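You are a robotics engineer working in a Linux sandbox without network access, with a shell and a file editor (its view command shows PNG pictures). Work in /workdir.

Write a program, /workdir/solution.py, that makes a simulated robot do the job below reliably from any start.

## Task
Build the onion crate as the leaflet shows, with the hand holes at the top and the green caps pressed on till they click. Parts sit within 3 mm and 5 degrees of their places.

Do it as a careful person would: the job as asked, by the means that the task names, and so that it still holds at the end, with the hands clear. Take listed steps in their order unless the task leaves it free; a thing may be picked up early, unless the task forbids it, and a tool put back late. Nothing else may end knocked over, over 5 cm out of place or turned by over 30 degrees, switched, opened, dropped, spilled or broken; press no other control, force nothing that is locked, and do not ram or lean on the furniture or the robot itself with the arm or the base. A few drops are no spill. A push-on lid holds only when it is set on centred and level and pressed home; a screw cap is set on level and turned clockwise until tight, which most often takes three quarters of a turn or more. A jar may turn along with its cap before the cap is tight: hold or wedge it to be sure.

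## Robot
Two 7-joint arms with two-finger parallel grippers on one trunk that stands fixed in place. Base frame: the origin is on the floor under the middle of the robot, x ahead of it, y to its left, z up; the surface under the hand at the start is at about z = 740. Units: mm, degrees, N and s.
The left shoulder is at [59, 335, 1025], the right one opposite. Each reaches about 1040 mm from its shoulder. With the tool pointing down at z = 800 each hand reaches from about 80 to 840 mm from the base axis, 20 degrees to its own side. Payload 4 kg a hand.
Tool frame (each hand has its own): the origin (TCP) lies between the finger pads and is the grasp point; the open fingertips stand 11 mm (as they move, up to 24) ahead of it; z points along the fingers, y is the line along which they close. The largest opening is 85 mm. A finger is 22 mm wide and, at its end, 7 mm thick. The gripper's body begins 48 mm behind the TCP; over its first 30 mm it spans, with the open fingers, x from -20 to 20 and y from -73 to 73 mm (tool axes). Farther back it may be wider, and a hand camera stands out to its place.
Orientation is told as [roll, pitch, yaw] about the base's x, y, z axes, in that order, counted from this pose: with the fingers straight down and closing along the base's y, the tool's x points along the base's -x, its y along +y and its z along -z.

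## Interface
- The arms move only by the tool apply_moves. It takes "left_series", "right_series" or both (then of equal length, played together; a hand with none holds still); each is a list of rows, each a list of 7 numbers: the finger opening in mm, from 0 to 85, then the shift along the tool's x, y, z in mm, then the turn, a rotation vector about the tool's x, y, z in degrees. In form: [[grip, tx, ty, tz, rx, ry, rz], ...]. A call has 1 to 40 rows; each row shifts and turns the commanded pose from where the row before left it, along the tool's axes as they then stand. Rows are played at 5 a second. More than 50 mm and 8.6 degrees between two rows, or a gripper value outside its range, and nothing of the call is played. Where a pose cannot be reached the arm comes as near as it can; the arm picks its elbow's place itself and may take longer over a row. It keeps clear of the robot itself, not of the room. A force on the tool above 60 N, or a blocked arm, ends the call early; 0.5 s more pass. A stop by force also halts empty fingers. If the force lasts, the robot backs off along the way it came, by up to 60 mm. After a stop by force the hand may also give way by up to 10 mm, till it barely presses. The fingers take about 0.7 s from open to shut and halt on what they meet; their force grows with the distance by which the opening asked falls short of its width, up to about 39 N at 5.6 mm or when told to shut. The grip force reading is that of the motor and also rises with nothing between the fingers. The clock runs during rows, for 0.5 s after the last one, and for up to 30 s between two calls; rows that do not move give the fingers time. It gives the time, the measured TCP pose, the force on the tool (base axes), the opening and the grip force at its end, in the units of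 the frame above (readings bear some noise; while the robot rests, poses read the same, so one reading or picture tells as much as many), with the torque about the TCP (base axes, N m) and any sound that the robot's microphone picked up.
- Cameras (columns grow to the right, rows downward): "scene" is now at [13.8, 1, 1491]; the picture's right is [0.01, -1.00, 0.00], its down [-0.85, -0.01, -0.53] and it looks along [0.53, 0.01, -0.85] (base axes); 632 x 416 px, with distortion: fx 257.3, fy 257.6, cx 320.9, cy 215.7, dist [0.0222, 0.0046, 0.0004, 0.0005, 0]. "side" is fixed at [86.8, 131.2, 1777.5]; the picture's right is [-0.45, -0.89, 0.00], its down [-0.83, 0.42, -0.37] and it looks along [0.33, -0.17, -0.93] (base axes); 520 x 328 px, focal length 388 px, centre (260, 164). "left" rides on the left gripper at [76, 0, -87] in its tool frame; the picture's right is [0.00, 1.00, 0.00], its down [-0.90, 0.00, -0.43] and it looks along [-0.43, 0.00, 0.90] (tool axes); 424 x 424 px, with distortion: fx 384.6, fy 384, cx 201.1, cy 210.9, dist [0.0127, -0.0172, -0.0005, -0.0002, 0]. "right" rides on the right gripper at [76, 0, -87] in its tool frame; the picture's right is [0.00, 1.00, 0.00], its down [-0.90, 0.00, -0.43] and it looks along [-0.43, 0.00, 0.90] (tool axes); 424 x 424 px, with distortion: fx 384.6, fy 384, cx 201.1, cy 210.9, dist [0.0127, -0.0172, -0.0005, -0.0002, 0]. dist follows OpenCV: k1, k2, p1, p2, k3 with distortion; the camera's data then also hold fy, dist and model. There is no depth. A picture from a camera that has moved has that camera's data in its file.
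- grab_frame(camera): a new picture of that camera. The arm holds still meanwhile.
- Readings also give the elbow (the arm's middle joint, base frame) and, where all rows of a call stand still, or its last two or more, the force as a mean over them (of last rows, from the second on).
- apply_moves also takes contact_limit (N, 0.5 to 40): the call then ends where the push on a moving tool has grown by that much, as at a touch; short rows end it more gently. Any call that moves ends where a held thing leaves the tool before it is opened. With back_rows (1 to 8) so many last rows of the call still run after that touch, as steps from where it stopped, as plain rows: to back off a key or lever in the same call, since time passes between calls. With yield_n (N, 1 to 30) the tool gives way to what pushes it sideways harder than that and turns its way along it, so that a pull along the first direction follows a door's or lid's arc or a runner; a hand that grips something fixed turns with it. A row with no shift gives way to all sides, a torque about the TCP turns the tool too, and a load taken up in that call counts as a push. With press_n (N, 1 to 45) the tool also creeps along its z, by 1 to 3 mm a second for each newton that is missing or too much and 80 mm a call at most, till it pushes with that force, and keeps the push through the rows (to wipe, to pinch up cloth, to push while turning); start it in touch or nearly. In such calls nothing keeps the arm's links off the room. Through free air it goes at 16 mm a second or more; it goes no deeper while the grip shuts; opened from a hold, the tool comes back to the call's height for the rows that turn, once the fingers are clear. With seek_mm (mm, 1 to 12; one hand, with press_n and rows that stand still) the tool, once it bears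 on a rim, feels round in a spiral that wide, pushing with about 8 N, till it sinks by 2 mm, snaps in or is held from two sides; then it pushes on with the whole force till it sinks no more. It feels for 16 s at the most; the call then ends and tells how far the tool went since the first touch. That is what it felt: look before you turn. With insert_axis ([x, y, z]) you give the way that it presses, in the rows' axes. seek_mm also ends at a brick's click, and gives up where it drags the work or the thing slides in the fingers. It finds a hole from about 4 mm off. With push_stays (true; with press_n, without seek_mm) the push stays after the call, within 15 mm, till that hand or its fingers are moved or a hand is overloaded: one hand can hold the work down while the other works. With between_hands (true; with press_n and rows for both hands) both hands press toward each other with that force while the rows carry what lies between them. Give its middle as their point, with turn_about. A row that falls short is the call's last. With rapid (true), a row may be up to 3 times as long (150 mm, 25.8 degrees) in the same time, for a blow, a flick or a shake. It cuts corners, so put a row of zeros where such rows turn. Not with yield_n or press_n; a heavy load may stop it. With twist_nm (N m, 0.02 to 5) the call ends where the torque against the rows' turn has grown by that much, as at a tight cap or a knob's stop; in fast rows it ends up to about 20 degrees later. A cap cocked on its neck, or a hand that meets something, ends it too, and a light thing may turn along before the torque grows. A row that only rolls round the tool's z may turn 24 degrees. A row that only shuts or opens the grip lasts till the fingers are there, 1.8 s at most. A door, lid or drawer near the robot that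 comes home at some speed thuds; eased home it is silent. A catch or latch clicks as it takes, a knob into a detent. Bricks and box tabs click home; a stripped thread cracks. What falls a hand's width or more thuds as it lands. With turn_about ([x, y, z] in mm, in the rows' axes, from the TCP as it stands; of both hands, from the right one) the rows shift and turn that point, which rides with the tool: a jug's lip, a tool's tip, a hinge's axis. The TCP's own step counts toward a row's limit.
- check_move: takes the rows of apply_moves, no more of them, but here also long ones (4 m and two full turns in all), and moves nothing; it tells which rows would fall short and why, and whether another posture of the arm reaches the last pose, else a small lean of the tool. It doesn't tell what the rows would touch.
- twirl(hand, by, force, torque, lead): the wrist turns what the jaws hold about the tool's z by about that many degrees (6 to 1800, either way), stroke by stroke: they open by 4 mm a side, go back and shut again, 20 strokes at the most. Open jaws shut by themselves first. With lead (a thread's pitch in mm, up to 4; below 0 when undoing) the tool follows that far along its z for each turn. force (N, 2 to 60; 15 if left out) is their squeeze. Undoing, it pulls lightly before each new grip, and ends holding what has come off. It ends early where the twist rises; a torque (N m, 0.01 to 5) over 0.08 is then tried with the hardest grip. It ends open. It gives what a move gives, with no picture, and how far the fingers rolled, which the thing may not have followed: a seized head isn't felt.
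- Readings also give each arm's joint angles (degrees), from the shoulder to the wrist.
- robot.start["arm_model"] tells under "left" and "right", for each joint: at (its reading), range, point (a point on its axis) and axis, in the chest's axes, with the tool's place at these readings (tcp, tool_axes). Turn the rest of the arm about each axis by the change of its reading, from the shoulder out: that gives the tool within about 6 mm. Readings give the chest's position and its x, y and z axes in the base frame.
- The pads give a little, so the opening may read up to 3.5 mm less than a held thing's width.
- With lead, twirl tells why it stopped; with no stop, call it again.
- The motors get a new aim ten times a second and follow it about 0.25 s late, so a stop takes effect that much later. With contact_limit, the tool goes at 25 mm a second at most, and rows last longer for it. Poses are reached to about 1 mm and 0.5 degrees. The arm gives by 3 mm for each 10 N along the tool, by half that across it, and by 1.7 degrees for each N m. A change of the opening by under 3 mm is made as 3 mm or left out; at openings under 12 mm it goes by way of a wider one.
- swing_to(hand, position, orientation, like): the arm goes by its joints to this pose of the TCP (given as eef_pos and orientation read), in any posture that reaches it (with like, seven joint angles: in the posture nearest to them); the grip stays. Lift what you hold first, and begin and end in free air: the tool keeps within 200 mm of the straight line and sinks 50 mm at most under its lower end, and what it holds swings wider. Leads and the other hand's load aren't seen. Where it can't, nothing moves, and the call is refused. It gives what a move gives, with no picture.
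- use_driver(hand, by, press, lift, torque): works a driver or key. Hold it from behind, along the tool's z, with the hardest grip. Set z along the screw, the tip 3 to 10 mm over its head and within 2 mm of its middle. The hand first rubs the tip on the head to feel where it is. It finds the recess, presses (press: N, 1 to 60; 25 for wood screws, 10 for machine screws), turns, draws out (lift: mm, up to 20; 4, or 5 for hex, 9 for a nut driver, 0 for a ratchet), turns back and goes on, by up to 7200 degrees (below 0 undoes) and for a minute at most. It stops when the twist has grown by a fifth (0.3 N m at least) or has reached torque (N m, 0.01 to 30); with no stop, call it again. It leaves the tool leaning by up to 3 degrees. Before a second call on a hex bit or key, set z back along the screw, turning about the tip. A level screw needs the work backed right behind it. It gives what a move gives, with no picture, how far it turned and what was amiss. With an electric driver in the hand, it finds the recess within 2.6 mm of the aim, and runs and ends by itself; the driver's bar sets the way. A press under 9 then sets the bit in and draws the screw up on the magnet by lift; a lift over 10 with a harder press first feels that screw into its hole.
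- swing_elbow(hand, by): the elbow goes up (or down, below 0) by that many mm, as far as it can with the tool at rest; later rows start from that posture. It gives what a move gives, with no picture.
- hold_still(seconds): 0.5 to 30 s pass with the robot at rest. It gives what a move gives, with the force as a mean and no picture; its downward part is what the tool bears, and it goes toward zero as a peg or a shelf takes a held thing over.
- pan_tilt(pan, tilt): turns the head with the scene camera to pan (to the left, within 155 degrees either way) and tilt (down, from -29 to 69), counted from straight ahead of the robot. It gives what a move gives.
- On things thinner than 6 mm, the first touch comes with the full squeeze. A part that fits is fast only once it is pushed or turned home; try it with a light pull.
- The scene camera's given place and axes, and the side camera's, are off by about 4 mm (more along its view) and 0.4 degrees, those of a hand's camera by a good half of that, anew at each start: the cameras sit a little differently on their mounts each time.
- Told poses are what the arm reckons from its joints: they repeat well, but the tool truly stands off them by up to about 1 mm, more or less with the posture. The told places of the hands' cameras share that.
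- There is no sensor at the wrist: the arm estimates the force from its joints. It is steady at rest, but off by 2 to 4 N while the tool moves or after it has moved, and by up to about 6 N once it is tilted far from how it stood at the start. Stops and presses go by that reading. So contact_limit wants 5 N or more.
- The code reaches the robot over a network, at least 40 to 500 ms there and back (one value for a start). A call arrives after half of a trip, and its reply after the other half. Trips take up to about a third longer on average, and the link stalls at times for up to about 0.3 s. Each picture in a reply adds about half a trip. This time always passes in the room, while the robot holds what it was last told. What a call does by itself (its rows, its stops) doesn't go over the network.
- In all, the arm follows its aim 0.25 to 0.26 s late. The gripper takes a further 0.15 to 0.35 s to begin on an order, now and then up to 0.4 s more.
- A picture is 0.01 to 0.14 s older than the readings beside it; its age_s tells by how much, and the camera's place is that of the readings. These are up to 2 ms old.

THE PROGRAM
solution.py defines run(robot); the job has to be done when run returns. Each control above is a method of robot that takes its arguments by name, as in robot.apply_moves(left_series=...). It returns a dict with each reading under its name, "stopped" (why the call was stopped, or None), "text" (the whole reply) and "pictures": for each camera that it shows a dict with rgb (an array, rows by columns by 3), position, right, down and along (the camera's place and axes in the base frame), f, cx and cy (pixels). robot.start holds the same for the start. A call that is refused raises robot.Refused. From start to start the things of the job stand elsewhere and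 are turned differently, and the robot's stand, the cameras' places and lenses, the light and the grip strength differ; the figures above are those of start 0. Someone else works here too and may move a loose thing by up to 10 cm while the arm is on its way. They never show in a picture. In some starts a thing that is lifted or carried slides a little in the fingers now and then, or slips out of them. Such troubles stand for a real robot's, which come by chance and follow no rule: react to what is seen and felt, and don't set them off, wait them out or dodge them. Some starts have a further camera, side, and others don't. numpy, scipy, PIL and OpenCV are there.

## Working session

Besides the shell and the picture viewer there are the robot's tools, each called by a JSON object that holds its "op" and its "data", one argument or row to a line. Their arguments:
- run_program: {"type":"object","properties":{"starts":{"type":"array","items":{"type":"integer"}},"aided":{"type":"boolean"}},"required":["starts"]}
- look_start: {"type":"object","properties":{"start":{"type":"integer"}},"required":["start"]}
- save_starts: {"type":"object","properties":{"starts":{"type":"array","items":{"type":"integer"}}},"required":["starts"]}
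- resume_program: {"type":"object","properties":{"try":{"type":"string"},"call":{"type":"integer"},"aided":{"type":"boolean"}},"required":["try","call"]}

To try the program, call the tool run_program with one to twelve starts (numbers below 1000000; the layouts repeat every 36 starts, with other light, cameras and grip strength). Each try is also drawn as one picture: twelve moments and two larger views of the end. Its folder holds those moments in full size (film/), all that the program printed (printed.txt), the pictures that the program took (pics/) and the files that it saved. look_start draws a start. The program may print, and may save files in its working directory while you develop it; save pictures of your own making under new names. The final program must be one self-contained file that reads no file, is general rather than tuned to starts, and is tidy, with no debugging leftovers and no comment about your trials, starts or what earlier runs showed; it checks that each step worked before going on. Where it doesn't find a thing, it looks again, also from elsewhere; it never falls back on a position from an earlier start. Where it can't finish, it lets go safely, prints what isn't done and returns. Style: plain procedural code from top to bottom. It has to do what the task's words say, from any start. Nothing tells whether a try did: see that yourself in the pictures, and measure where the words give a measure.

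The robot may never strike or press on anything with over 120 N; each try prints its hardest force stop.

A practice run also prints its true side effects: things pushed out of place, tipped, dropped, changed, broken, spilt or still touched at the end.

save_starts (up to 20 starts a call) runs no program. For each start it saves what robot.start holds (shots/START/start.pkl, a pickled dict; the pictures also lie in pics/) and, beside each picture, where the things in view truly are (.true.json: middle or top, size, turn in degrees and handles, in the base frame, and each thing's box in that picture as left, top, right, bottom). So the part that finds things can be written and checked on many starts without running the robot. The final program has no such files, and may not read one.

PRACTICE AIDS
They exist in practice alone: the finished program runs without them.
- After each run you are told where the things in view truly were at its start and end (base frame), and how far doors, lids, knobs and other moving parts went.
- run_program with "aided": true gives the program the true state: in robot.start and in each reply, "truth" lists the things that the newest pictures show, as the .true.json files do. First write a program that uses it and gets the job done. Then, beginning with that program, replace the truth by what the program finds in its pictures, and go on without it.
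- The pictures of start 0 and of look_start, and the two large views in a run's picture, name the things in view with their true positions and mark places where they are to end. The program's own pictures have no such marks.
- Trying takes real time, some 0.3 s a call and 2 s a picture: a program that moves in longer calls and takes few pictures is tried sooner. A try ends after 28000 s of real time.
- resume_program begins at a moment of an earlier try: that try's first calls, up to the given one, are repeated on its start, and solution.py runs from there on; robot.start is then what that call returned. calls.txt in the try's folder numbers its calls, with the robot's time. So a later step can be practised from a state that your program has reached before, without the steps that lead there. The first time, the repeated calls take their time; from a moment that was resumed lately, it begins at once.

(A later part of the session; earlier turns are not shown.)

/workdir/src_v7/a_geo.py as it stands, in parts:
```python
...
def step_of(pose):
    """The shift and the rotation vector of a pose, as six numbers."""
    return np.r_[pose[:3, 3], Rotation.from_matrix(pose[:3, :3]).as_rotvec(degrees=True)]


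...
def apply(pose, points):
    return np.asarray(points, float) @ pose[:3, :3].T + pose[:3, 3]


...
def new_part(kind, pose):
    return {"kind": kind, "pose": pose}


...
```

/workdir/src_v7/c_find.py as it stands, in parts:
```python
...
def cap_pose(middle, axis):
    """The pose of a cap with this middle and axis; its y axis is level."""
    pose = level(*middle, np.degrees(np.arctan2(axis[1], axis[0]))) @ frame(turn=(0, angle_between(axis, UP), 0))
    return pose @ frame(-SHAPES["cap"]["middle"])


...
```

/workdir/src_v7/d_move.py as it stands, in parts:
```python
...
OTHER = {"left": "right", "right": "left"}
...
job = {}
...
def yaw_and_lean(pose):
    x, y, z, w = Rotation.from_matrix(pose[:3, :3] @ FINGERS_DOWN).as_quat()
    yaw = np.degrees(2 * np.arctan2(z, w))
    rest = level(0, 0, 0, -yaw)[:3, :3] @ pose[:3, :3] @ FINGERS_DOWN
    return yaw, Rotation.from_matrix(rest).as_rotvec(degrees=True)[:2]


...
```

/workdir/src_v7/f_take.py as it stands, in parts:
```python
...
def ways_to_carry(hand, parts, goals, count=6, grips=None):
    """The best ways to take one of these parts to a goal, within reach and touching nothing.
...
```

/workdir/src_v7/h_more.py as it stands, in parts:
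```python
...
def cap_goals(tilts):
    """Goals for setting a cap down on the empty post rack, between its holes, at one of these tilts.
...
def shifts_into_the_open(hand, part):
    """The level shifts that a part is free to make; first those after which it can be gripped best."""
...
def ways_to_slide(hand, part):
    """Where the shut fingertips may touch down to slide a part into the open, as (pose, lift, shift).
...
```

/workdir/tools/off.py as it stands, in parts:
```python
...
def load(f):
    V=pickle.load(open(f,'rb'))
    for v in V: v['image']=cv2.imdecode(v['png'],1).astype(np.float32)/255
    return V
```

```bash
cd /workdir; cat src/i_lost.py; sed -n 1,253p src/a_geo.py
```

```text
# ---------------------------------------------------------------- finding what is lost

def unexplained(view):
    """Edge maps of the edges of wood in a picture that belong neither to a known part nor to the leaflet."""
    edges = visible_edges(view, view["parts"])
    column, row = np.round(edges["pixels"]).astype(int).T
    known = np.zeros(edge_maps(view).shape, np.float32)
    for slant in (-1, 0, 1):
        known[(sector_of(*edges["tangent"].T) + slant) % 8, row, column] = 1
    known = np.array([cv2.dilate(layer, np.ones((5, 5))) for layer in known])
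    rays = ray_of(view, np.argwhere(np.isfinite(known[0]))[:, ::-1])
    beside = unhidden(dict(view, hands=[], parts=[job["leaflet"]]), view["pose"][:3, 3] + 2000 * rays)
    wood = cv2.dilate(np.float32(colour_maps(view)["wood"]), np.ones((5, 5)))
    return edge_maps(view) * (1 - known) * wood * beside.reshape(wood.shape)


def line_frames(starts, ends):
    """Frames at the middles of lines, with their x axes along them."""
    poses = np.tile(np.eye(4), (len(starts), 1, 1))
    along = unit(ends - starts)
    across = unit(np.cross(along, (0.31, 0.57, 0.76)))
    poses[:, :3] = np.stack([along, across, np.cross(along, across), (starts + ends) / 2], 2)
    return poses


def strange_lines(views, maps):
    """The straight unexplained edges in space, as their two ends, the clearest first."""
    heights = np.arange(TABLE, TABLE + 160, 2.0)
    steps = np.linspace(-0.5, 0.5, 20)
    lines = []
    for view, own in zip(views, maps):
        channels = [np.uint8(np.clip(view["image"][..., k] * 255, 0, 255)) for k in (0, 2)]
        segments = np.vstack([cv2.createLineSegmentDetector().detect(channel)[0].reshape(-1, 2, 2) for channel in channels])
        runs = segments[:, 1] - segments[:, 0]
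        column, row = np.moveaxis(np.round(segments.mean(1)[:, None] + 0.9 * steps[:, None] * runs[:, None]).astype(int), 2, 0)
        strength = own[sector_of(*runs.T)[:, None], row.clip(0, own.shape[1] - 1), column.clip(0, own.shape[2] - 1)].mean(1)
        for a, b in segments[np.argsort(-norm(runs, axis=1) * (strength - 0.15))[:14]]:
            starts, ends = np.array([at_height(view, pixel, heights[:, None]) for pixel in (a, b)])
            starts, ends = np.repeat(starts, len(heights), 0), np.tile(ends, (len(heights), 1))
            poses = line_frames(starts, ends)
            poses[:, :3, 0] = ends - starts
            score = sum(support(other, layers, poses, np.outer(steps, X), np.tile(X, (20, 1)), np.full(20, 0.05))
                        for other, layers in zip(views, maps))
            best = score.argmax()
            lines.append((score[best] ** 2 * norm(b - a), starts[best], ends[best]))
    distinct = []
    for _, start, end in sorted(lines, key=lambda line: -line[0]):
        if all(norm(np.cross([start - a, end - a], unit(b - a)), axis=1).max() > 3 for a, b in distinct):
            distinct.append((start, end))
    return distinct[:10]


def poses_along(views, maps, kind, start, end):
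    """For each long edge of a part laid along a line, its best pose, as (score, pose)."""
    form = SHAPES[kind]
    points, directions, _ = (column[::len(column) // 90 + 1] for column in form["edges"])
    line = line_frames(start[None], end[None])[0]
    for a, b in form["long edges"] + [edge[::-1] for edge in form["long edges"]]:
        own = inv(line_frames(a[None], b[None])[0])
        play = abs(norm(b - a) - norm(end - start)) / 2 + 4
        width = norm(apply(own, form["outline"])[:, 1:], axis=1).max()
        grid = np.array([(slide, 0, 0, turn, 0, 0) for slide in np.arange(-play, play + 2, 4.0)
                         for turn in np.arange(0, 360, 230 / width)])
        poses = line @ frames(grid) @ own
        poses = poses[(poses[:, 2] @ np.c_[form["outline"], np.ones(8)].T).min(1) > TABLE - 8]
        if len(poses):
            score = sum(support(view, layers, poses, points, directions, np.ones(len(points))) for view, layers in zip(views, maps))
            yield score.max(), poses[score.argmax()]


def evidence(views, maps, part):
    """By how much more of a part's edges the pictures show than they lack, counting no known edge."""
    total = 0
    for view, layers in zip(views, maps):
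        edges = visible_edges(view, [part])
        offset, sure = match_edges(view, edges, 2.5)
        hit = (np.abs(offset) < np.where(edges["weight"] > 0, 1, 2.5)) & (sure > 0.1)
        total += (edges["weight"] + edges["size"]) / 2 @ np.where(hit, np.minimum(at_edges(layers, edges) / 0.2, 1), -1.2)
    return total


def find_stray(views, kind, expected):
    """The pose of a part of this kind that the pictures show and that isn't known yet; or None.
    The expected poses are tried first, then those that fit the unexplained lines."""
    maps = [widened(unexplained(view), 3.5) for view in views]
    guesses = [guess for line in strange_lines(views, maps) for guess in poses_along(views, maps, kind, *line)]
    solid = [thing for thing in views[0]["parts"] if thing["kind"] in WOODEN]
    form, tried, results = SHAPES[kind], [], []
    for pose in expected + [pose for _, pose in sorted(guesses, key=lambda guess: -guess[0])]:
        if len(tried) < 30 + len(expected) and all(norm(apply(pose - other, form["outline"]), axis=1).max() > 4 for other in tried):
            tried.append(pose)
            part = new_part(kind, pose)
            seen = [dict(view, parts=view["parts"] + [part]) for view in views]
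            fit(seen, [body([part], pose @ frame(form["middle"]), (4, 4, 4, 4, 4, 4))], reaches=(4, 3, 2.5))
            if apply(part["pose"], form["wire"])[:, 2].min() > TABLE - 3 and not is_inside(part, solid, 2.9):
                rests_level = np.abs(part["pose"][2, :3]).max() > np.cos(np.radians(6))
                results.append((evidence(seen, maps, part) * (1.15 if rests_level else 1), part, seen))
    for score, part, _ in sorted(results, key=lambda result: -result[0])[:3]:  #DEV
        log("   stray", kind, score, part["found"], int(part["shown"]), middle_of(part), part["pose"][:3, 0], part["pose"][:3, 2])  #DEV
    score, part, seen = max(results, key=lambda result: result[0], default=(0, None, None))
    if score < 50:
        return None
    tell_which_way_round(seen, part, 0)
    if kind in ("slat", "rail") and part["pose"][2, 2] < 0:
        return part["pose"] @ frame(2 * form["middle"], (180, 0, 0))
    return part["pose"]


def take_stock(views):
    """Place the known parts anew in these pictures; loose ones that should show and don't are lost."""
    parts = [thing for kind in WOODEN for thing in loose(kind)]
    fit(views, [crate_body()] + [resting(part, 2.0, 1.0) for part in parts])
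    log("stock", share_found(crate_parts()), [(part["kind"][0], round(part["found"], 2), int(part["shown"])) for part in parts])  #DEV
    for part in parts:
        if part["shown"] > 150 and part["found"] < 0.5:
            lose(part)


def likely_places():
    """Places round which to search: the crate, the mats, and the table in front of them and behind."""
    middles = [middle_of(job[name]) for name in ("board", "right mat", "left mat")]
    return middles + [middle + X * ahead for ahead in (-170, 150) for middle in middles]


def find_lost(slots):
    """Search for the lost parts, round where each was last seen and then all over the table.
    They may also have dropped into one of these slots."""
    places = [middle_of(part) for part in job["lost"]] + likely_places()
    for attempt in range(12):
        if not job["lost"] or not places:
            return
        place = np.r_[places.pop(0)[:2], TABLE + 30]
        views = views_round(place, 400, 28)
        if len(views) < 2:
            continue
        take_stock(views)
        keep("lost_" + job["lost"][0]["kind"], views)  #DEV
        for part in job["lost"]:
            seats = [seated(slot["seats"][0]) for slot in slots if slot["kind"] == part["kind"]]
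            pose = find_stray(views, part["kind"], seats + [part["home"]])
            if pose is not None:
                part["pose"] = pose
                if norm((middle_of(part) - place)[:2]) > 90:
                    places.insert(0, middle_of(part))
                else:
                    part["stray"] = True
                    job["things"].append(part)
                    log("FOUND", part["kind"], middle_of(part), "on board", step_of(inv(job["board"]["pose"]) @ pose), truth_near(part["kind"], middle_of(part)))  #DEV
        job["lost"] = [part for part in job["lost"] if not is_among(part, job["things"])]


def search_for_caps():
    """Look for caps with the scene camera, and then with the hands where that can't see."""
    for hand in OTHER:
        park(hand)
    note_caps(look("scene"))
    for place in likely_places():
        for view in views_round(place, 400, 20) if not loose("cap") else ():
            note_caps(view)


"""Build the onion crate: posts, end boards, slats, top rails and caps, in the leaflet's order.

Every part is located by fitting its known edges to the camera pictures. One hand carries a part
while the other watches it, so that the part's seat in the fingers is measured just before it is
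put in. Poses are 4 x 4 matrices in the base frame; units are mm, degrees and N.
"""
import itertools

import cv2
import numpy as np
from numpy.linalg import inv, norm
from scipy.spatial import cKDTree
from scipy.spatial.transform import Rotation

# ---------------------------------------------------------------- poses

X, Y, Z = np.eye(3)
UP = Z
FINGERS_DOWN = np.diag([-1.0, 1.0, -1.0])


def frame(position=(0, 0, 0), turn=(0, 0, 0)):
    """A pose from a position and a rotation vector."""
    pose = np.eye(4)
    pose[:3, :3] = cv2.Rodrigues(np.radians(turn, dtype=float))[0]
    pose[:3, 3] = position
    return pose


def frames(steps):
    """Many poses at once, each from a shift and a rotation vector."""
    poses = np.tile(np.eye(4), (len(steps), 1, 1))
    poses[:, :3, :3] = Rotation.from_rotvec(steps[:, 3:], degrees=True).as_matrix()
    poses[:, :3, 3] = steps[:, :3]
    return poses


def level(x, y, z, yaw=0.0):
    return frame((x, y, z), (0, 0, yaw))


def from_axes(position, axes):
    pose = np.eye(4)
    u, _, v = np.linalg.svd(np.array(axes, float).T)
    pose[:3, :3] = u @ v
    pose[:3, 3] = position
    return pose


def step_of(pose):
    """The shift and the rotation vector of a pose, as six numbers."""
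    return np.r_[pose[:3, 3], Rotation.from_matrix(pose[:3, :3]).as_rotvec(degrees=True)]


def stepped(pose, step):
    return pose @ frame(step[:3], step[3:])


def shifted(pose, by):
    return frame(by) @ pose


def apply(pose, points):
    return np.asarray(points, float) @ pose[:3, :3].T + pose[:3, 3]


def yaw_of(pose):
    return np.degrees(np.arctan2(pose[1, 0], pose[0, 0]))


def angle_between(a, b):
    return np.degrees(np.arccos(np.clip(np.dot(a, b) / norm(a) / norm(b), -1, 1)))


def wrap(angle):
    return (angle + 180) % 360 - 180


def unit(v):
    return v / np.maximum(norm(v, axis=-1, keepdims=True), 1e-9)


# ---------------------------------------------------------------- the parts and the hands

TABLE = 740.0
MAT = TABLE + 8
TENON = 15.7
POST_HEIGHT = 103.0
PIN_HEIGHT = 21.3
BEVEL = 0.15
CORNERS = [(105, 65), (-105, 65), (-105, -65), (105, -65)]
CAP_PROFILE = [(8.3, 0.0), (11.2, 5.5), (12.0, 11.5), (10.8, 17.5), (6.3, 23.0)]


def loop(points):
    return list(zip(points, points[1:] + points[:1]))


def rectangle(x, y, half_x, half_y, z):
    return loop([(x + a * half_x, y + b * half_y, z) for a, b in ((-1, -1), (1, -1), (1, 1), (-1, 1))])


def circle(x, y, radius, z):
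    return loop([(x + radius * np.cos(a), y + radius * np.sin(a), z) for a in np.arange(16) * np.pi / 8])


def prism(outline, axis, low, high, ridges):
    """The edges of an outline drawn out along an axis; ridges are its sharp corners."""
    near = [np.insert(np.array(p, float), axis, low + BEVEL) for p in outline]
    far = [np.insert(np.array(p, float), axis, high - BEVEL) for p in outline]
    return loop(near) + loop(far) + [(near[i], far[i]) for i in ridges]


def block(x0, x1, y0, y1, z0, z1):
    outline = [(x0 + BEVEL, y0 + BEVEL), (x1 - BEVEL, y0 + BEVEL), (x1 - BEVEL, y1 - BEVEL), (x0 + BEVEL, y1 - BEVEL)]
    return prism(outline, 2, z0, z1, range(4))


def along_edges(edges, spacing, trim):
    """Points along edges, with each one's direction and the number of its edge."""
    points, directions, numbers = [], [], []
    for number, (a, b) in enumerate(np.array(edges, float)):
        length = norm(b - a)
        margin = min(trim, length / 2)
        steps = np.linspace(margin, length - margin, int((length - 2 * margin) / spacing) + 1)
        points.append(a + np.outer(steps, (b - a) / length))
        directions.append(np.tile((b - a) / length, (len(steps), 1)))
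        numbers.append(np.full(len(steps), number))
    return np.vstack(points), np.vstack(directions), np.concatenate(numbers)


def shape(edges, boxes, bounds=None):
    """What is known of a kind of part: edges to look for, and boxes that hide or obstruct."""
    boxes = np.array(boxes, float)
    bounds = boxes if bounds is None else np.array(bounds, float)
    wire = along_edges(sum((block(*box) for box in bounds), []), 4.0, 0.0)[0]
    return {"edges": along_edges(edges, 2.0, 1.3), "boxes": boxes, "bounds": bounds, "wire": wire,
            "long edges": [edge for edge in np.array(edges, float) if norm(edge[1] - edge[0]) > 60],
            "middle": (wire.min(0) + wire.max(0)) / 2,
            "outline": np.array(list(itertools.product(*zip(wire.min(0), wire.max(0)))))}


def board_shape():
    box = (-122, 122, -82, 82, -18, 0)
    sockets = sum((rectangle(x, y, 7.2, 7.2, 0) for x, y in CORNERS), [])
    return shape(block(*box) + sockets, [box])


def post_shape():
    """The origin is at the shoulder above the tenon; the grooves face +x and +y."""
    h, w, g = POST_HEIGHT, 12 - BEVEL, 3.85
    outline = [(-w, -w), (w, -w), (w, -g), (6, -g), (6, g), (w, g), (w, w), (g, w), (g, 6), (-g, 6), (-g, w), (-w, w)]
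    tenon = (-7, 7, -7, 7, -TENON, 1)
    edges = prism(outline, 2, 0, h, (0, 1, 2, 5, 6, 7, 10, 11)) + block(*tenon)
    boxes = [(-12, 6, -12, 6, 0, h), (-12, 12, -12, -g, 0, h), (-12, -g, -12, 12, 0, h), (g, 12, g, 12, 0, h),
             tenon, (-3.6, 3.6, -3.6, 3.6, h - 1, h + PIN_HEIGHT)]
    return shape(edges, boxes, [(-12, 12, -12, 12, 0, h), tenon, (-4, 4, -4, 4, h, h + PIN_HEIGHT)])


def end_shape():
    x, top = 58.5 - BEVEL, 102 - BEVEL
    edges = prism([(-x, BEVEL), (x, BEVEL), (x, top), (-x, top)], 1, -3.5, 3.5, range(4))
    edges += [((-22, y, z), (22, y, z)) for y in (-3.35, 3.35) for z in (66, 86)]
    boxes = [(-58.5, 58.5, -3.5, 3.5, 0, 66), (-58.5, 58.5, -3.5, 3.5, 86, 102),
             (-58.5, -29, -3.5, 3.5, 0, 102), (29, 58.5, -3.5, 3.5, 0, 102)]
    return shape(edges, boxes, [(-58.5, 58.5, -3.5, 3.5, 0, 102)])


def slat_shape():
    quarter = [(98.35, 15.0), (96.5, 16.85), (76.5, 16.85), (68.5, 13.35)]
    half = quarter + [(-x, z) for x, z in quarter[::-1]]
    outline = [(x, 17 + z) for x, z in half] + [(-x, 17 - z) for x, z in half]
    boxes = [(-98.5, 98.5, -3.5, 3.5, 3.5, 30.5), (-98, -75, -3.5, 3.5, 0, 34), (75, 98, -3.5, 3.5, 0, 34)]
    return shape(prism(outline, 1, -3.5, 3.5, (0, 7, 8, 15)), boxes, [(-98.5, 98.5, -3.5, 3.5, 0, 34)])


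def rail_shape():
    box = (-120, 120, -13, 13, 0, 10)
    holes = sum((circle(x, 0, 4.35, z) for x in (-105, 105) for z in (0, 10)), [])
    return shape(block(*box) + holes, [box])


def cap_shape():
    return shape(circle(0, 0, 4.3, 0), [(-9, 9, -9, 9, 0, 23)], [(-11, 11, -11, 11, 0, 23)])


def fixture(*boxes):
    return shape(block(*boxes[0]), boxes)


SHAPES = {
    "board": board_shape(), "post": post_shape(), "end board": end_shape(), "slat": slat_shape(),
    "rail": rail_shape(), "cap": cap_shape(),
    "left mat": fixture((-31, 290, -140, 140, -8, 0),
                        *[(38 * i - 8, 38 * i + 8, y - 8, y + 8, 0, 12) for i in range(6) for y in (-85, 85)],
                        (205, 290, -72, -60, 0, 8), (205, 290, 60, 72, 0, 8)),
    "right mat": fixture((-130, 190, -140, 140, -8, 0), (-20, 20, -116, 116, 0, 17),
                         (72, 88, -50, 50, 0, 10), (137, 153, -50, 50, 0, 10)),
    "leaflet": fixture((0, 4, -211, 211, 0, 302)),
    "wall": fixture((-120, 120, -13, 13, -POST_HEIGHT, 10)),
}

WOODEN = ("post", "end board", "slat", "rail")

# The turns after which a part has the same outline, but its grooves or its hand hole elsewhere.
LOOK_ALIKES = {"post": [level(0, 0, 0, yaw) for yaw in (90, 180, 270)], "end board": [frame((0, 0, 102), (180, 0, 0))]}

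# Where the parts lie ready, in the frame of their mat.
LAID_OUT = {
    "left mat": [("slat", level(38 * i, 0, 0, 90)) for i in range(6)]
    + [("rail", level(x, 0, 8, 90)) for x in (222, 270)],
    "right mat": [("post", level(0, y, 2 + TENON, -90)) for y in (96, 32, -32, -96)]
    + [("end board", level(x, 0, 0, 90)) for x in (80, 145)],
}

LEAFLET_LEAN = frame(turn=(0, 28, 0))
CAMERA_ON_TOOL = from_axes((75.7, 0, -86.55), [(0, 1, 0), (-0.9026, 0, -0.4305), (-0.4305, 0, 0.9026)])


def fingertip(gap):
    """How far the fingertips stand ahead of the TCP."""
    return np.sqrt(55 ** 2 - ((gap - 13) / 2) ** 2) - 31


def hand_boxes(gap):
    """The gripper as boxes in the tool frame: first the fingers, then its body, camera and wrist."""
    tip, y = fingertip(gap), gap / 2
    finger = [(-11, 11, y, y + 7, tip - 38, tip), (-11, 11, y, y + 14, tip - 38, tip - 4),
              (-14, 14, y + 10, y + 21, tip - 40, tip - 26), (-19, 19, y, y + 31, -48, tip - 37),
              (-19, 19, y, min(73, y + 43), -48, tip - 55)]
    mirrored = [(x0, x1, -y1, -y0, z0, z1) for x0, x1, y0, y1, z0, z1 in finger]
    body = [(-20, 20, -73, 73, -95, -48), (-40, 40, -45, 45, -150, -78), (-57, -28, -25, 25, -128, -79),
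            (40, 104, -22, 22, -125, -79), (-48, 75, -48, 48, -230, -145), (-50, 50, -50, 50, -360, -230)]
    return np.array(finger + mirrored + body, float)


def box_corners(boxes):
    return boxes[:, list(itertools.product((0, 1), (2, 3), (4, 5)))].reshape(-1, 3)


def distance_to_boxes(points, boxes):
    outside = np.maximum(boxes[:, 0::2, None] - points.T, points.T - boxes[:, 1::2, None])
    return np.sqrt((np.maximum(outside, 0) ** 2).sum(1).min(initial=1e6))


def new_part(kind, pose):
    return {"kind": kind, "pose": pose}


def middle_of(part):
    return apply(part["pose"], SHAPES[part["kind"]]["middle"])
```

```bash
cd /workdir; sed -n '/^1342.2/,/^1501.5/p' runs/028_start86/log.txt | cut -c1-200; echo ======; sed -n '/^ *944.5 cap/,/^1013.4 cap/p' runs/028_start8/log.txt | cut -c1-200; echo ...; sed -n '/^1210.0/,/^1291.4/p' runs/028_start8/log.txt | cut -c1-200; cat tools/plan.py; ls runs/028_start86/s*.pkl | tail -2;  ls runs/028_start8/s*.pkl | tail -2
```

```text
1342.2    NEW heard snap
1342.2   push 32.0 40 - [ 3.4  1.  -1.3] [-1.9, -2.1, 38.6]
1348.8 CHECKPOINT call 781 cap 2 cpu 169.08
1356.5    view right 45 3 -128
1361.4    view right 135 8 -20
1364.9    view right 225 11 -15
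1370.0    view right 315 3 94
1370.0    green [  22.5   -30.   -175.12] 1.63
1370.0    hole 0.08 [ 0.03 -0.98  0.18]
1370.0    outline 0.78
1370.0 cap [ 450.06 -108.28  754.71] tilt 0.0 [-0.  0.  1.] 0.79
1373.3    view right 315 16 115
1378.7    view right 225 33 3
1382.5    view right 135 16 -52
1386.5    view right 45 18 -127
1386.5    green [ 0.   -2.5  -0.71] 2.97
1386.5    hole 0.1 [ 0.26 -0.96 -0.11]
1386.5    outline 0.96
1386.5 cap [ 449.78 -108.32  754.08] tilt 0.0 [0. 0. 1.] 0.81
1386.5 WAY right cap 2.39 room (1.6, 6) grasp [-0.   -7.86 33.55] [ 0. 30.] rolls 122 76
1410.6 take cap [-0.88 -0.38  0.    0.    0.   -0.  ] found 0.69 42 lag [-0.62 -0.05  0.96] None
1416.5 gripped True 24.6 [1.8, -0.1, 2.4]
1416.5    in fingers [ 0.23 -0.17 -1.42  0.05  0.08  0.21] 0.6
1418.0    STOP stopped in row 3 (right hand): the held thing left the tool; the commanded pose is now the measured one
1418.0 SETBACK the cap slipped from the fingers 
1436.4    home right [-29.0, 10.8, 0.8, 88.1, -0.4, 81.1, 119.9]
1440.5 board [-1.38  0.9   0.    0.   -0.   -1.04] 0.73 0.0 [528.7   -9.84 758.     0.    -0.     1.49]
1448.2    view right 315 1 86
1452.2    view right 225 30 69
1457.0    view right 135 1 -39
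1461.5    view right 45 1 -119
1461.5    green [ 12.5  -2.5 -22.5] 2.55
1461.5    hole 0.52 [ 0.98 -0.14  0.11]
1461.5 cap [ 460.59 -108.34  752.85] tilt 94.38 [-0.98  0.17 -0.08] 0.62
1461.5 SETBACK no cap was found 
1501.5 board [ 0.21  0.1   0.    0.   -0.    0.01] 0.78 0.0 [528.9   -9.74 758.     0.    -0.     1.5 ]
======
 944.5 cap [ 353.39 -313.21  759.12] tilt 0.0 [0. 0. 1.] 0.84
 944.5 WAY right cap 0.48 room (1.3, 0) grasp [ 2.36  1.37 26.99] [ -0. -10.] rolls -9 -2
 958.4 take cap [-0.48 -0.73  0.   -0.   -0.   -0.  ] found 0.8 29 lag [ 0.19 -0.42 -0.8 ] None
 963.9 gripped True 23.6 [-0.4, 0.9, 0.9]
 963.9    in fingers [-0.13  0.15  0.42 -0.04 -0.25  0.05] 0.85
 968.8   crate [-1.08  1.3  -0.16] 0.81 3 210 [ 0.25  1.81 -0.77]
 968.8   held [-0.    0.07  0.54  0.   -0.    0.  ] f 0.47 30 None
 968.8   off [ 1.47 -1.73 33.5   0.2   0.36  0.24] 2.35
 970.4 INJECTED drop of cap [439.8, -39.4, 912.6] on board [-103.46  -64.5   154.6 ] None
 973.8    STOP the held thing left the tool; the commanded pose is now the measured one
 973.8 SETBACK the cap slipped from the fingers 
 979.5    NEW heard thud
 979.5    STOP stopped in row 3 (right hand): the held thing left the tool; the commanded pose is now the measured one
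 979.5 SETBACK the cap slipped from the fingers 
 991.9 board [ 0.89 -1.05 -0.    0.   -0.    0.14] 0.74 0.0 [520.64  52.15 758.    -0.     0.    17.39]
1001.1    view right 315 17 118
1005.3    view right 225 4 19
1009.4    view right 135 4 -34
1013.4    view right 45 4 -103
1013.4    green [ 0.  -7.5  0. ] 3.29
1013.4    hole 0.16 [ 0.95  0.22 -0.23]
1013.4    outline 0.62
1013.4 cap [ 383.88 -200.55  759.03] tilt 0.0 [0. 0. 1.] 0.92
...
1210.0    NEW heard snap
1210.0   push 22.4 28 stopped [ 0.4  0.6 -3.5] [-0.4, -0.7, 1.7]
1215.8 CHECKPOINT call 791 cap 2 cpu 125.05
1222.5    view right 315 3 94
1227.4    view right 225 11 -16
1230.8    view right 135 7 -19
1235.2    view right 45 3 -127
1235.2    green [  52.5   -67.5  -167.45] 2.26
1235.2    hole 0.57 [ 0.13 -0.75  0.65]
1235.2 cap [ 474.99 -155.12  760.75] tilt 132.53 [-0.13  0.73 -0.68] 0.77
1238.0    view right 45 5 -131
1242.0    view right 135 5 -45
1246.1    view right 225 6 17
1250.1    view right 315 5 76
1250.1    green [0.   0.   0.75] 3.16
1250.1    hole 0.93 [ 0.13 -0.75  0.65]
1250.1 cap [ 474.99 -155.24  759.53] tilt 134.87 [-0.14  0.69 -0.71] 0.73
1250.1 SETBACK no cap was found 
1287.8    home right [-27.9, 11.1, 2.0, 87.8, -0.4, 81.5, 120.1]
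1291.4 board [ 0.69 -1.78  0.    0.   -0.   -0.02] 0.72 0.0 [520.59  52.11 758.     0.     0.    17.32]
exec(open('/workdir/tools/off.py').read())
import time
def setup(s):
    P=true_parts(s); job.clear(); job.update(things=P,board=P[0],lost=[]); job['left mat'],job['right mat']=P[1],P[2]
    for h in OTHER: job[h]={'shoulder':np.array([59,335*SIDE[h],1025.]),'holds':None}
    return P
if __name__=='__main__':
  for s in [int(a) for a in sys.argv[1:]] or range(36):
    P=setup(s); o=''; t=time.time()
    for step in leaflet_steps()[:-1]:
        hand=USUAL_HAND[step[0]['kind']]
        for slot in sorted(step,key=lambda slot: norm(seated(slot["seats"][0])[:3, 3] - job[hand]["shoulder"])):
            parts=loose(slot['kind'])
            W=ways_to_carry(hand,parts,lambda p,g:[(0,seated(q)) for q in slot['seats']])
            if W: w=W[0]; o+=' %3.0f/%.1f/%d'%(yaw_and_lean(w['grasp'])[1][1],w['cost'],w['room'][1])
            else: w={'part':parts[0],'goal':seated(slot['seats'][0])}; o+='  XXXXXX'
            w['part'].update(pose=w['goal'],placed=True)
        o+=' |'
    print('%2d'%s,P[0]['pose'][:2,3].astype(int),o,'%.0fs'%(time.time()-t),flush=True)
runs/028_start86/s0632.pkl
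runs/028_start86/s0781.pkl
runs/028_start8/s0688.pkl
runs/028_start8/s0791.pkl
```

```bash
cd /workdir; cat src/c_find.py; cat tools/show.py tools/off.py
```

```text
# ---------------------------------------------------------------- finding things by colour

def colour_maps(view):
    """How much each pixel looks like wood, the pale table, a dark mat or a green cap."""
    if "colours" not in view:
        height, width = view["image"].shape[:2]
        pixels = np.stack(np.meshgrid(np.arange(0, width, 6), np.arange(0, height, 6)), -1).reshape(-1, 2)
        places = at_height(view, pixels, TABLE)
        ahead = (places[:, 0] > 150) & (places[:, 0] < 900) & (np.abs(places[:, 1]) < 600)
        colours = lookup(view["image"], pixels[ahead] if ahead.sum() > 200 else pixels)
        white = np.median(colours[colours[:, 2] >= np.percentile(colours[:, 2], 75)], axis=0)
        red, green, blue = np.moveaxis(view["image"] / white, 2, 0)
        wood = np.clip(((red - blue) / (red + blue + 0.1) - 0.05) / 0.08, 0, 1)
        bright = np.clip(((red + green + blue) / 3 - 0.5) / 0.2, 0, 1)
        view["colours"] = {"wood": wood, "pale": (1 - wood) * bright, "dark": (1 - wood) * (1 - bright),
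                           "green": (green - np.maximum(red, blue)) / (green + 0.08)}
    return view["colours"]


def ring(box, margin, spacing=30.0):
    """Points round the top of a box, that far outside its edge."""
    x0, x1, y0, y1, _, z = box
    outline = rectangle((x0 + x1) / 2, (y0 + y1) / 2, (x1 - x0) / 2 + margin, (y1 - y0) / 2 + margin, z)
    return along_edges(outline, spacing, 5.0)[0]


def colour_marks(kind):
    """Points in a thing's frame, and the colour that is to be seen at them."""
    box = SHAPES[kind]["boxes"][0]
    if kind == "leaflet":
        pictures = [(9, 79, -152, -49, 0), (25, 72, 66, 140, 0)]
        upright = LEAFLET_LEAN @ frame(turn=(0, -90, 0))
        return [(colour, apply(upright, np.vstack([ring((*p[:4], 0, 0), margin, 15.0) for p in pictures])))
                for colour, margin in (("wood", -9), ("pale", 18))]
    if kind == "board":
        return [("wood", np.vstack([ring(box, -7), ring(box, -50)])), ("pale", ring(box, 14))]
    wood = [apply(pose, SHAPES[name]["middle"] + along) for name, pose in LAID_OUT[kind]
            for along in np.outer((-0.7, 0, 0.7), np.eye(3)[2 if name == "post" else 0])
            * np.ptp(SHAPES[name]["wire"], axis=0) / 2]
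    return [("dark", ring(box, -7)), ("pale", ring(box, 12)), ("wood", np.array(wood))]


def find_by_colour(view, kind, z, low, high):
    """The level pose, between two corners (x, y, yaw), at which a thing's colours match best."""
    maps, marks = colour_maps(view), colour_marks(kind)
    for step in (np.array([14.0, 14.0, 9.0]), np.array([3.0, 3.0, 1.5])):
        xs, ys, yaws = (np.arange(a, b + s / 2, s) for a, b, s in zip(low, high, step))
        places = np.array([(x, y, z) for x in xs for y in ys], np.float32)
        blurred = {colour: cv2.GaussianBlur(maps[colour], (0, 0), step[0] / 9) for colour, _ in marks}
        scores = np.array([np.mean([lookup(blurred[colour], project(view, places[:, None] + apply(
            level(0, 0, 0, yaw), points))).mean(1) for colour, points in marks], axis=0) for yaw in yaws])
        turn, place = np.nonzero(scores >= scores.max() - (0.02 if step[0] < 5 else 0))
        best = np.c_[places[place, :2], yaws[turn]].mean(0)
        low, high = best - 1.3 * step, best + 1.3 * step
    return level(best[0], best[1], z, best[2]), scores.max()


def greenness(view):
    return np.clip(colour_maps(view)["green"] / 0.12, 0, 1).astype(np.float32)


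def green_spots(view):
    """About where the caps lie that a picture shows."""
    grid = np.moveaxis(np.mgrid[120:950:2.5, -700:700:2.5, MAT + 11:MAT + 12][..., 0], 0, -1)
    pixels = project(view, grid)
    green = cv2.GaussianBlur(lookup(greenness(view), pixels) * in_picture(view, pixels, 1), (0, 0), 2.6)
    spots = []
    for spot in grid[(green > 0.42) & (green == cv2.dilate(green, np.ones((11, 11))))]:
        x, y, _ = apply(inv(job["leaflet"]["pose"]), spot)
        if (x < 0 or abs(y) > 330) and all(norm(spot - other) > 15 for other in spots):
            spots.append(spot)
    return spots


def greenest_point(views, near, others):
    """The middle of a cap about this point, at any height, that isn't one of the others; or None."""
    grid = np.mgrid[-70:71:2.5, -70:71:2.5, TABLE + 11.5:TABLE + 150:2.5].reshape(3, -1).T + near * (1, 1, 0)
    for other in others:
        grid = grid[norm(grid - other, axis=1) > 20]
    score = np.zeros(len(grid))
    for view in views:
        radius = 12 * view["lens"][0, 0] / norm(near - view["pose"][:3, 3])
        pixels = project(view, grid)
        green = greenness(view)
        for other in others:
            size = 14 * view["lens"][0, 0] / norm(other - view["pose"][:3, 3])
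            cv2.circle(green, np.clip(project(view, other), -999, 999).astype(int), int(size), 0, -1)
        score += lookup(cv2.GaussianBlur(green, (0, 0), 0.55 * radius), pixels) * in_picture(view, pixels)
    best = np.argmax(score - norm(grid - near, axis=1) / 120)
    log("   green", grid[best] - near, score[best])  #DEV
    return grid[best] if score[best] > 1.1 else None


def cap_pose(middle, axis):
    """The pose of a cap with this middle and axis; its y axis is level."""
    pose = level(*middle, np.degrees(np.arctan2(axis[1], axis[0]))) @ frame(turn=(0, angle_between(axis, UP), 0))
    return pose @ frame(-SHAPES["cap"]["middle"])


def hole_direction(views, middle):
    """Which way a cap's dark hole faces; or None if no picture shows it."""
    count = np.arange(900) + 0.5
    z, angle = 1 - count / 450, count * np.pi * (3 - np.sqrt(5))
    ways = np.c_[np.sqrt(1 - z * z) * np.cos(angle), np.sqrt(1 - z * z) * np.sin(angle), z]
    u = unit(np.cross(ways, UP))
    spokes = np.stack([np.cos(a) * u + np.sin(a) * np.cross(ways, u) for a in np.arange(10) * np.pi / 5], 1)
    mouths = middle + 11.5 * ways[:, None]
    score = np.zeros(len(ways))
    for view in views:
        sight = unit(view["pose"][:3, 3] - middle)
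        inside, round_it = (project(view, mouths + radius * spokes) for radius in (2.0, 6.3))
        hole, face = (lookup(view["image"][..., 1], pixels) for pixels in (inside, round_it))
        darkness = np.clip(1 - hole.mean(1) / (np.sort(face, axis=1)[:, 2] + 0.01), 0, 1)
        in_sight = (ways @ sight > 0.3) & unhidden(view, mouths[:, 0]) & (lookup(greenness(view), round_it).mean(1) > 0.7)
        score += darkness ** 2 * in_sight
    log("   hole", np.sqrt(score.max()), ways[score.argmax()])  #DEV
    return unit((score[:, None] * ways)[score > 0.8 * score.max()].sum(0)) if score.max() > 0.3 ** 2 else None


def outline_misfits(view, middle, axes):
    """How badly a cap's green outline in a picture fits each of these axes, whatever its place and size."""
    angles = np.arange(72) * np.pi / 36
    normals = np.c_[np.cos(angles), np.sin(angles)] @ np.linalg.svd((middle - view["pose"][:3, 3])[None])[2][1:]
    spokes = normals[::2]
    points = middle + np.arange(8, 17, 0.2)[:, None, None] * spokes
    green = lookup(view["image"], project(view, points)) @ (-0.5, 1, -0.5)
    outside, contrast = green[-8:].mean(0), green[:8].mean(0) - green[-8:].mean(0)
    clear = unhidden(view, points[-1]) & (contrast > 0.015)
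    if clear.sum() < 20:
        return np.zeros(len(axes))
    seen = 8 + 0.2 * np.clip((green - outside)[:, clear] / contrast[clear], 0, 1).sum(0)
    along = np.clip(axes @ normals.T, -1, 1)
    extent = np.max([r * np.sqrt(1 - along ** 2) + (z - 11.5) * along for r, z in CAP_PROFILE], axis=0)
    miss = seen - (extent[:, :, None] / np.maximum(normals @ spokes[clear].T, 1e-3)).min(1)
    free = np.c_[spokes[clear], np.ones(len(seen))]
    return np.minimum((miss - miss @ free @ np.linalg.pinv(free)) ** 2, 1).mean(1)


def cap_axis(views, middle):
    """Which way a cap's top points: away from its hole or, if that faces down, as its outline tells."""
    hole = hole_direction(views, middle)
    if hole is not None:
        return -hole
    axes = np.array([UP] + [(level(0, 0, 0, yaw) @ frame(turn=(0, tilt, 0)))[:3, 2]
                            for tilt in (62, 82) for yaw in range(0, 360, 10)])
    misfits = sum(outline_misfits(view, middle, axes) for view in views)
    log("   outline", np.sqrt(misfits[0] / (misfits[1:].min() + 1e-9)))  #DEV
    return axes[misfits.argmin()]


# show.py cols scale files... : overlays of kept views
exec(open('/workdir/tools/off.py').read())
ims=[]
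for f in sys.argv[3:]:
    for v in kept(f):
        im=overlay(v,[p for p in v['parts'] if p['kind']!='leaflet'],float(sys.argv[2])); cv2.putText(im,f.split('/')[-1][:-4]+' '+v['camera'],(3,14),0,0.5,(0,255,255),1); ims.append(im)
sheet(ims,int(sys.argv[1]))
# offline helpers
import sys,glob,pickle,json,numpy as np,cv2
np.set_printoptions(precision=2,suppress=True,linewidth=170)
exec(''.join(open(f).read() for f in sorted(glob.glob('/workdir/src/[a-z]_*.py'))))
def truth(s):
    th={}
    for f in glob.glob(f'/workdir/shots/{s}/pics/*.true.json'):
        for t in json.load(open(f))['things']: th[(t['name'],tuple(t['centre']))]=t
    return list(th.values())
def true_parts(s):
    T=truth(s); g=lambda n:[t for t in T if t['name']==n]
    b=g('bottom board')[0]; board=new_part('board',level(*b['centre'][:2],758,b['yaw']))
    sl=sorted(g('slat')+g('top rail'),key=lambda t:t['centre'][0]); d=np.subtract(sl[-1]['centre'],sl[0]['centre'])
    lm=new_part('left mat',level(*sl[0]['centre'][:2],748,np.degrees(np.arctan2(d[1],d[0]))))
    po=sorted(g('corner post'),key=lambda t:t['centre'][1]); d=np.subtract(po[-1]['centre'],po[0]['centre'])
    rm=new_part('right mat',level(*np.mean([t['centre'] for t in po],0)[:2],748,np.degrees(np.arctan2(d[1],d[0]))-90))
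    P=[board,lm,rm]
    for m in (lm,rm): P+=[new_part(k,m['pose']@q) for k,q in LAID_OUT[m['kind']]]
    return P
def overlay(view,parts,sc=2,rot=None):
    im=cv2.resize((view['image'][:,:,::-1]**0.85*255).astype(np.uint8),None,fx=sc,fy=sc,interpolation=cv2.INTER_CUBIC)
    if parts:
        e=visible_edges(view,parts); off,sure=match_edges(view,e,2.5)
        for p,o,s,w in zip(e['pixels'],off,sure,e['weight']):
            if not w: continue
            c=(0,255,0) if s>0.1 and abs(o)<1 else (0,0,255)
            cv2.circle(im,tuple(np.round((p*sc+(sc-1)/2)*16).astype(int)),12,c,-1,cv2.LINE_AA,4)
    if rot is None: rot=view['camera'] in('left','right')
    return np.ascontiguousarray(im[::-1,::-1]) if rot else im
def sheet(ims,cols,f='/workdir/view/a.png'):
    H=max(i.shape[0] for i in ims);W=max(i.shape[1] for i in ims)
    ims=[cv2.copyMakeBorder(i,0,H-i.shape[0],0,W-i.shape[1],0) for i in ims]
    while len(ims)%cols: ims.append(np.zeros_like(ims[0]))
    cv2.imwrite(f,np.vstack([np.hstack(ims[i:i+cols]) for i in range(0,len(ims),cols)]))
HE0={'right':frame([-1.63,1.02,.49],[-.15,.08,.05]),'left':frame([.12,-2.19,4.88],[-.06,.06,.06])}
def oldview(f,cam,parts,gap=85):
    p=pickle.load(open(f,'rb')); v=make_view(cam,p,HE0.get(cam,np.eye(4)),parts,[])
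    if cam in HE0: v['hands']=[(v['told']@inv(CAMERA_ON_TOOL),hand_boxes(gap)[:10])]
    return v
def log(*a): print(*a)
def keep(*a): pass
def kept(f):
    vs=pickle.load(open(glob.glob(f)[0],'rb'))
    for v in vs: v['image']=cv2.imdecode(v['png'],-1).astype(np.float32)/255; v['parts']=vs[0]['parts']
    for v in vs:
        if 'lens' not in v:
            K=v['lens']=np.array([[v['focal'][0],0,v['centre'][0]],[0,v['focal'][1],v['centre'][1]],[0,0,1.]])
            v['image']=cv2.remap(v['image'],*cv2.initUndistortRectifyMap(K,v['dist'],None,K,v['image'].shape[1::-1],cv2.CV_32FC1),cv2.INTER_CUBIC,borderMode=cv2.BORDER_REPLICATE)
    return vs

def load(f):
    V=pickle.load(open(f,'rb'))
    for v in V: v['image']=cv2.imdecode(v['png'],1).astype(np.float32)/255
    return V
```

```bash
cd /workdir; cat tools/drops.py; for f in runs/02[4-8]*/log.txt runs/01*/log.txt runs/02[0-3]*/log.txt; do awk -v f=$f '/INJECTED/{inj=$1} / gripped True/{g=$1; looked=0} /  crate /{looked++} /left the tool/{ if ($1-inj>8 && $0 ~ /in row/) {s=$0; getline; if ($0 ~ /SETBACK/) print f, "dt", $1-g, "looks", looked, substr(s,15,32), substr($0,16,14)}}' $f; done | cut -c1-140
```

```text
# drops.py seed n : own physics model of dropped parts -> /tmp/drops_<seed>.pkl
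__name__='x'
exec(open('/workdir/tools/plan.py').read())
import mujoco, copy
def geoms(t, local=False):
    o=''
    for b in SHAPES[t['kind']]['boxes']:
        c=(b[0::2]+b[1::2])/2; h=(b[1::2]-b[0::2])/2
        P=frame(c) if local else t['pose']@frame(c); q=Rotation.from_matrix(P[:3,:3]).as_quat()[[3,0,1,2]]
        o+='<geom type="box" size="%s" pos="%s" quat="%s"/>'%tuple(' '.join(map(str,v)) for v in (h/1e3,P[:3,3]/1e3,q))
    return o
def fall(part,things,v,w):
    xml='<mujoco><option timestep="0.001" cone="elliptic"/><default><geom friction="0.55" density="500" solref="0.005 1"/></default><worldbody><geom type="plane" size="2 2 1" pos="0 0 0.74"/>'+''.join(geoms(t) for t in things)+'<body><freejoint/>'+geoms(part,True)+'</body></worldbody></mujoco>'
    m=mujoco.MjModel.from_xml_string(xml); d=mujoco.MjData(m)
    d.qpos[:3]=part['pose'][:3,3]/1e3; d.qpos[3:]=Rotation.from_matrix(part['pose'][:3,:3]).as_quat()[[3,0,1,2]]
    wl=part['pose'][:3,:3].T@w; d.qvel[3:]=wl; d.qvel[:3]=v/1e3+np.cross(w,part['pose'][:3,3]-middle_of(part))/1e3
    mujoco.mj_step(m,d,2500)
    P=np.eye(4); P[:3,3]=d.qpos[:3]*1e3; P[:3,:3]=Rotation.from_quat(d.qpos[[4,5,6,3]]).as_matrix(); return P
rng=np.random.default_rng(int(sys.argv[1])); out=[]
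for n in range(int(sys.argv[2])):
    s=rng.integers(36); P=setup(s); b=P[0]['pose']
    job['leaflet']=new_part('leaflet',level(b[0,3]+190,b[1,3],TABLE)@LEAFLET_LEAN); 
    if overreach(b)>25: job['board']['pose']=shifted(b,nearer_place())
    P.append(job['leaflet'])
    for p in P: p['home']=p['pose']
    steps=leaflet_steps(); order=[(k,sl) for k,st in enumerate(steps[:-1]) for sl in st]; N=rng.integers(14)
    for k,sl in order[:N]: min(loose(sl['kind']),key=lambda p:p['pose'][0,3]*rng.choice([1,1,1,-1])).update(pose=seated(sl['seats'][0]),placed=True)
    slots=[sl for k,sl in order[N:] if k==order[N][0]]; kind=slots[0]['kind']; hand=USUAL_HAND[kind]
    W=ways_to_carry(hand,loose(kind),lambda p,g:[(0,seated(q)) for q in slots[0]['seats']],1)
    if not W: continue
    w=W[0]; part=w['part']; put=w['goal']@w['grasp']
    path=[shifted(w['pick'],UP*z) for z in (8,16,24)]; top=over_the_top(hand,w['pick'],put,w['points'])
    path+=list(np.linspace(path[-1],top[0],4)[1:-1])+top
    i=rng.integers(3,min(13,len(path)-1)) if rng.random()<0.6 else rng.integers(3,len(path)-1)
    t=rng.random(); pose=path[i].copy(); pose[:3,3]+=t*(path[i+1]-path[i])[:3,3]
    part['pose']=pose@inv(w['grasp'])@frame(turn=rng.normal(0,2,3)); v=(path[i+1]-path[i])[:3,3]*5*rng.uniform(0.3,1)+rng.normal(0,20,3)
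    part['pose']=fall(part,others_than(part),v,rng.normal(0,0.8,3)+pose[:3,1]*rng.normal(0,1.5))
    if kind in ("slat", "rail") and part["pose"][2, 2] < 0: part['pose']=part["pose"] @ frame(2 * SHAPES[kind]["middle"], (180, 0, 0))
    part['stray']=True
    out.append(copy.deepcopy((dict(job),order[N:],part,s,N,i)))
pickle.dump(out,open('/tmp/drops_%s.pkl'%sys.argv[1],'wb')); print(len(out))
runs/024_start79/log.txt dt 1.7 looks 0  stopped in row 3 (left hand): t the rail slipp
runs/024_start81/log.txt dt 14.2 looks 0  stopped in row 7 (right hand):  the cap slippe
runs/024_start81/log.txt dt 10.1 looks 0  stopped in row 5 (right hand):  the cap slippe
runs/024_start87/log.txt dt 2.7 looks 0  stopped in row 4 (left hand): t the slat slipp
runs/024_start87/log.txt dt 4.9 looks 0  stopped in row 16 (left hand):  the slat slipp
runs/024_start87/log.txt dt 4.8 looks 0  stopped in row 14 (right hand): the cap slippe
runs/025_start72/log.txt dt 3.6 looks 0  stopped in row 9 (right hand):  the cap slippe
runs/025_start72/log.txt dt 4.3 looks 0  stopped in row 13 (right hand): the cap slippe
runs/025_start86/log.txt dt 4.6 looks 0  stopped in row 13 (right hand): the cap slippe
runs/025_start88/log.txt dt 5.9 looks 0  stopped in row 19 (left hand):  the slat slipp
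runs/025_start92/log.txt dt 2.9 looks 0  stopped in row 4 (left hand): t the rail slipp
runs/026_start97/log.txt dt 4.2 looks 0  stopped in row 12 (right hand): the end board 
runs/027_start102/log.txt dt 2.7 looks 0  stopped in row 4 (right hand):  the end board 
runs/028_start72/log.txt dt 2.7 looks 0  stopped in row 5 (left hand): t the rail slipp
runs/028_start8/log.txt dt 3.3 looks 0  stopped in row 9 (left hand): t the slat slipp
runs/028_start8/log.txt dt 3.7 looks 0  stopped in row 11 (left hand):  the slat slipp
runs/028_start8/log.txt dt 15.6 looks 1  stopped in row 3 (right hand):  the cap slippe
runs/028_start86/log.txt dt 4.4 looks 0  stopped in row 14 (left hand):  the slat slipp
runs/028_start86/log.txt dt 1.5 looks 0  stopped in row 3 (right hand):  the cap slippe
runs/014_start1/log.txt dt 9.6 looks 0  stopped in row 36 (right hand): the end board 
runs/014_start4/log.txt dt 35.7 looks 5  stopped in row 7 (right hand):  the post slipp
runs/014_start5/log.txt dt 19.6 looks 3  stopped in row 13 (right hand): the cap slippe
runs/018_start7/log.txt dt 4.6 looks 0  stopped in row 12 (right hand): the post slipp
runs/020_start35/log.txt dt 4.1 looks 0  stopped in row 10 (left hand):  the slat slipp
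runs/020_start35/log.txt dt 3.8 looks 0  stopped in row 9 (right hand):  the cap slippe
runs/021_start64/log.txt dt 2.8 looks 0  stopped in row 5 (left hand): t the rail slipp
runs/023_start2/log.txt dt 67.5 looks 12  stopped in row 5 (left hand): t the slat slipp
```

```bash
cd /workdir; cat > tools/t_stuck.py <<'EOF'
exec(open('/workdir/tools/off.py').read())
import time
def restore(f):
    state, steps = pickle.load(open(f,'rb')); job.clear(); job.update(state)
    job['things'][:]=[t for t in job['things'] if t['kind']!='cap' or t.get('placed')]
    return steps
def turn_ways(cap):
    for tilts in ((0, 12, 24), (106,), (90, 135, 180)):
        for hand in ("right", "left"):
            W=ways_to_carry(hand,[cap],cap_goals(tilts))
            if W: return tilts,hand,W[0]
if __name__=='__main__':
  for f,m,ax in (('runs/028_start86/s0781.pkl',(460.59,-108.34,752.85),(-0.98,0.17,-0.08)),('runs/028_start8/s0791.pkl',(474.99,-155.24,759.53),(-0.14,0.69,-0.71))):
    restore(f); cap=new_part('cap',cap_pose(np.array(m),np.array(ax))); job['things'].append(cap)
    print('board',step_of(job['board']['pose']),'on board',apply(inv(job['board']['pose']),m),'on mat',apply(inv(job['right mat']['pose']),m))
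    t=time.time(); print(turn_ways(cap), time.time()-t)
    for hand in OTHER:
        W=ways_to_carry(hand,[cap],lambda p,g:[(0,p['pose'])])
        print(hand,[(round(w['cost'],1),w['room'],yaw_and_lean(w['pick'])) for w in W[:3]])
    t=time.time(); print('shifts',shifts_into_the_open('right',cap)[:8], time.time()-t)
    print('slides',list(itertools.islice(ways_to_slide('right',cap),1)), time.time()-t)
EOF
python3 tools/t_stuck.py
```

```text
board [530.12 -10.68 758.     0.    -0.     2.53] on board [-73.77 -94.5   -5.15] on mat [ -0.14 151.4    4.85]
None 36.50672888755798
left []
right [(np.float64(5.3), (2.1, 8), (np.float64(96.82238307524602), array([ -4.82, -39.91]))), (np.float64(5.6), (1.7, 6), (np.float64(96.60613934534074), array([ -4.73, -34.93]))), (np.float64(5.6), (1.7, 6), (np.float64(-83.39386065465926), array([ 4.73, 34.93])))]
shifts [] 0.0024306774139404297
slides [] 0.004777193069458008
board [519.4   53.61 758.     0.     0.    17.34] on board [-104.64 -186.12    1.53] on mat [31.54 67.13 11.53]
None 36.63713836669922
left []
right []
shifts [] 0.003574848175048828
slides [] 0.00700068473815918
```

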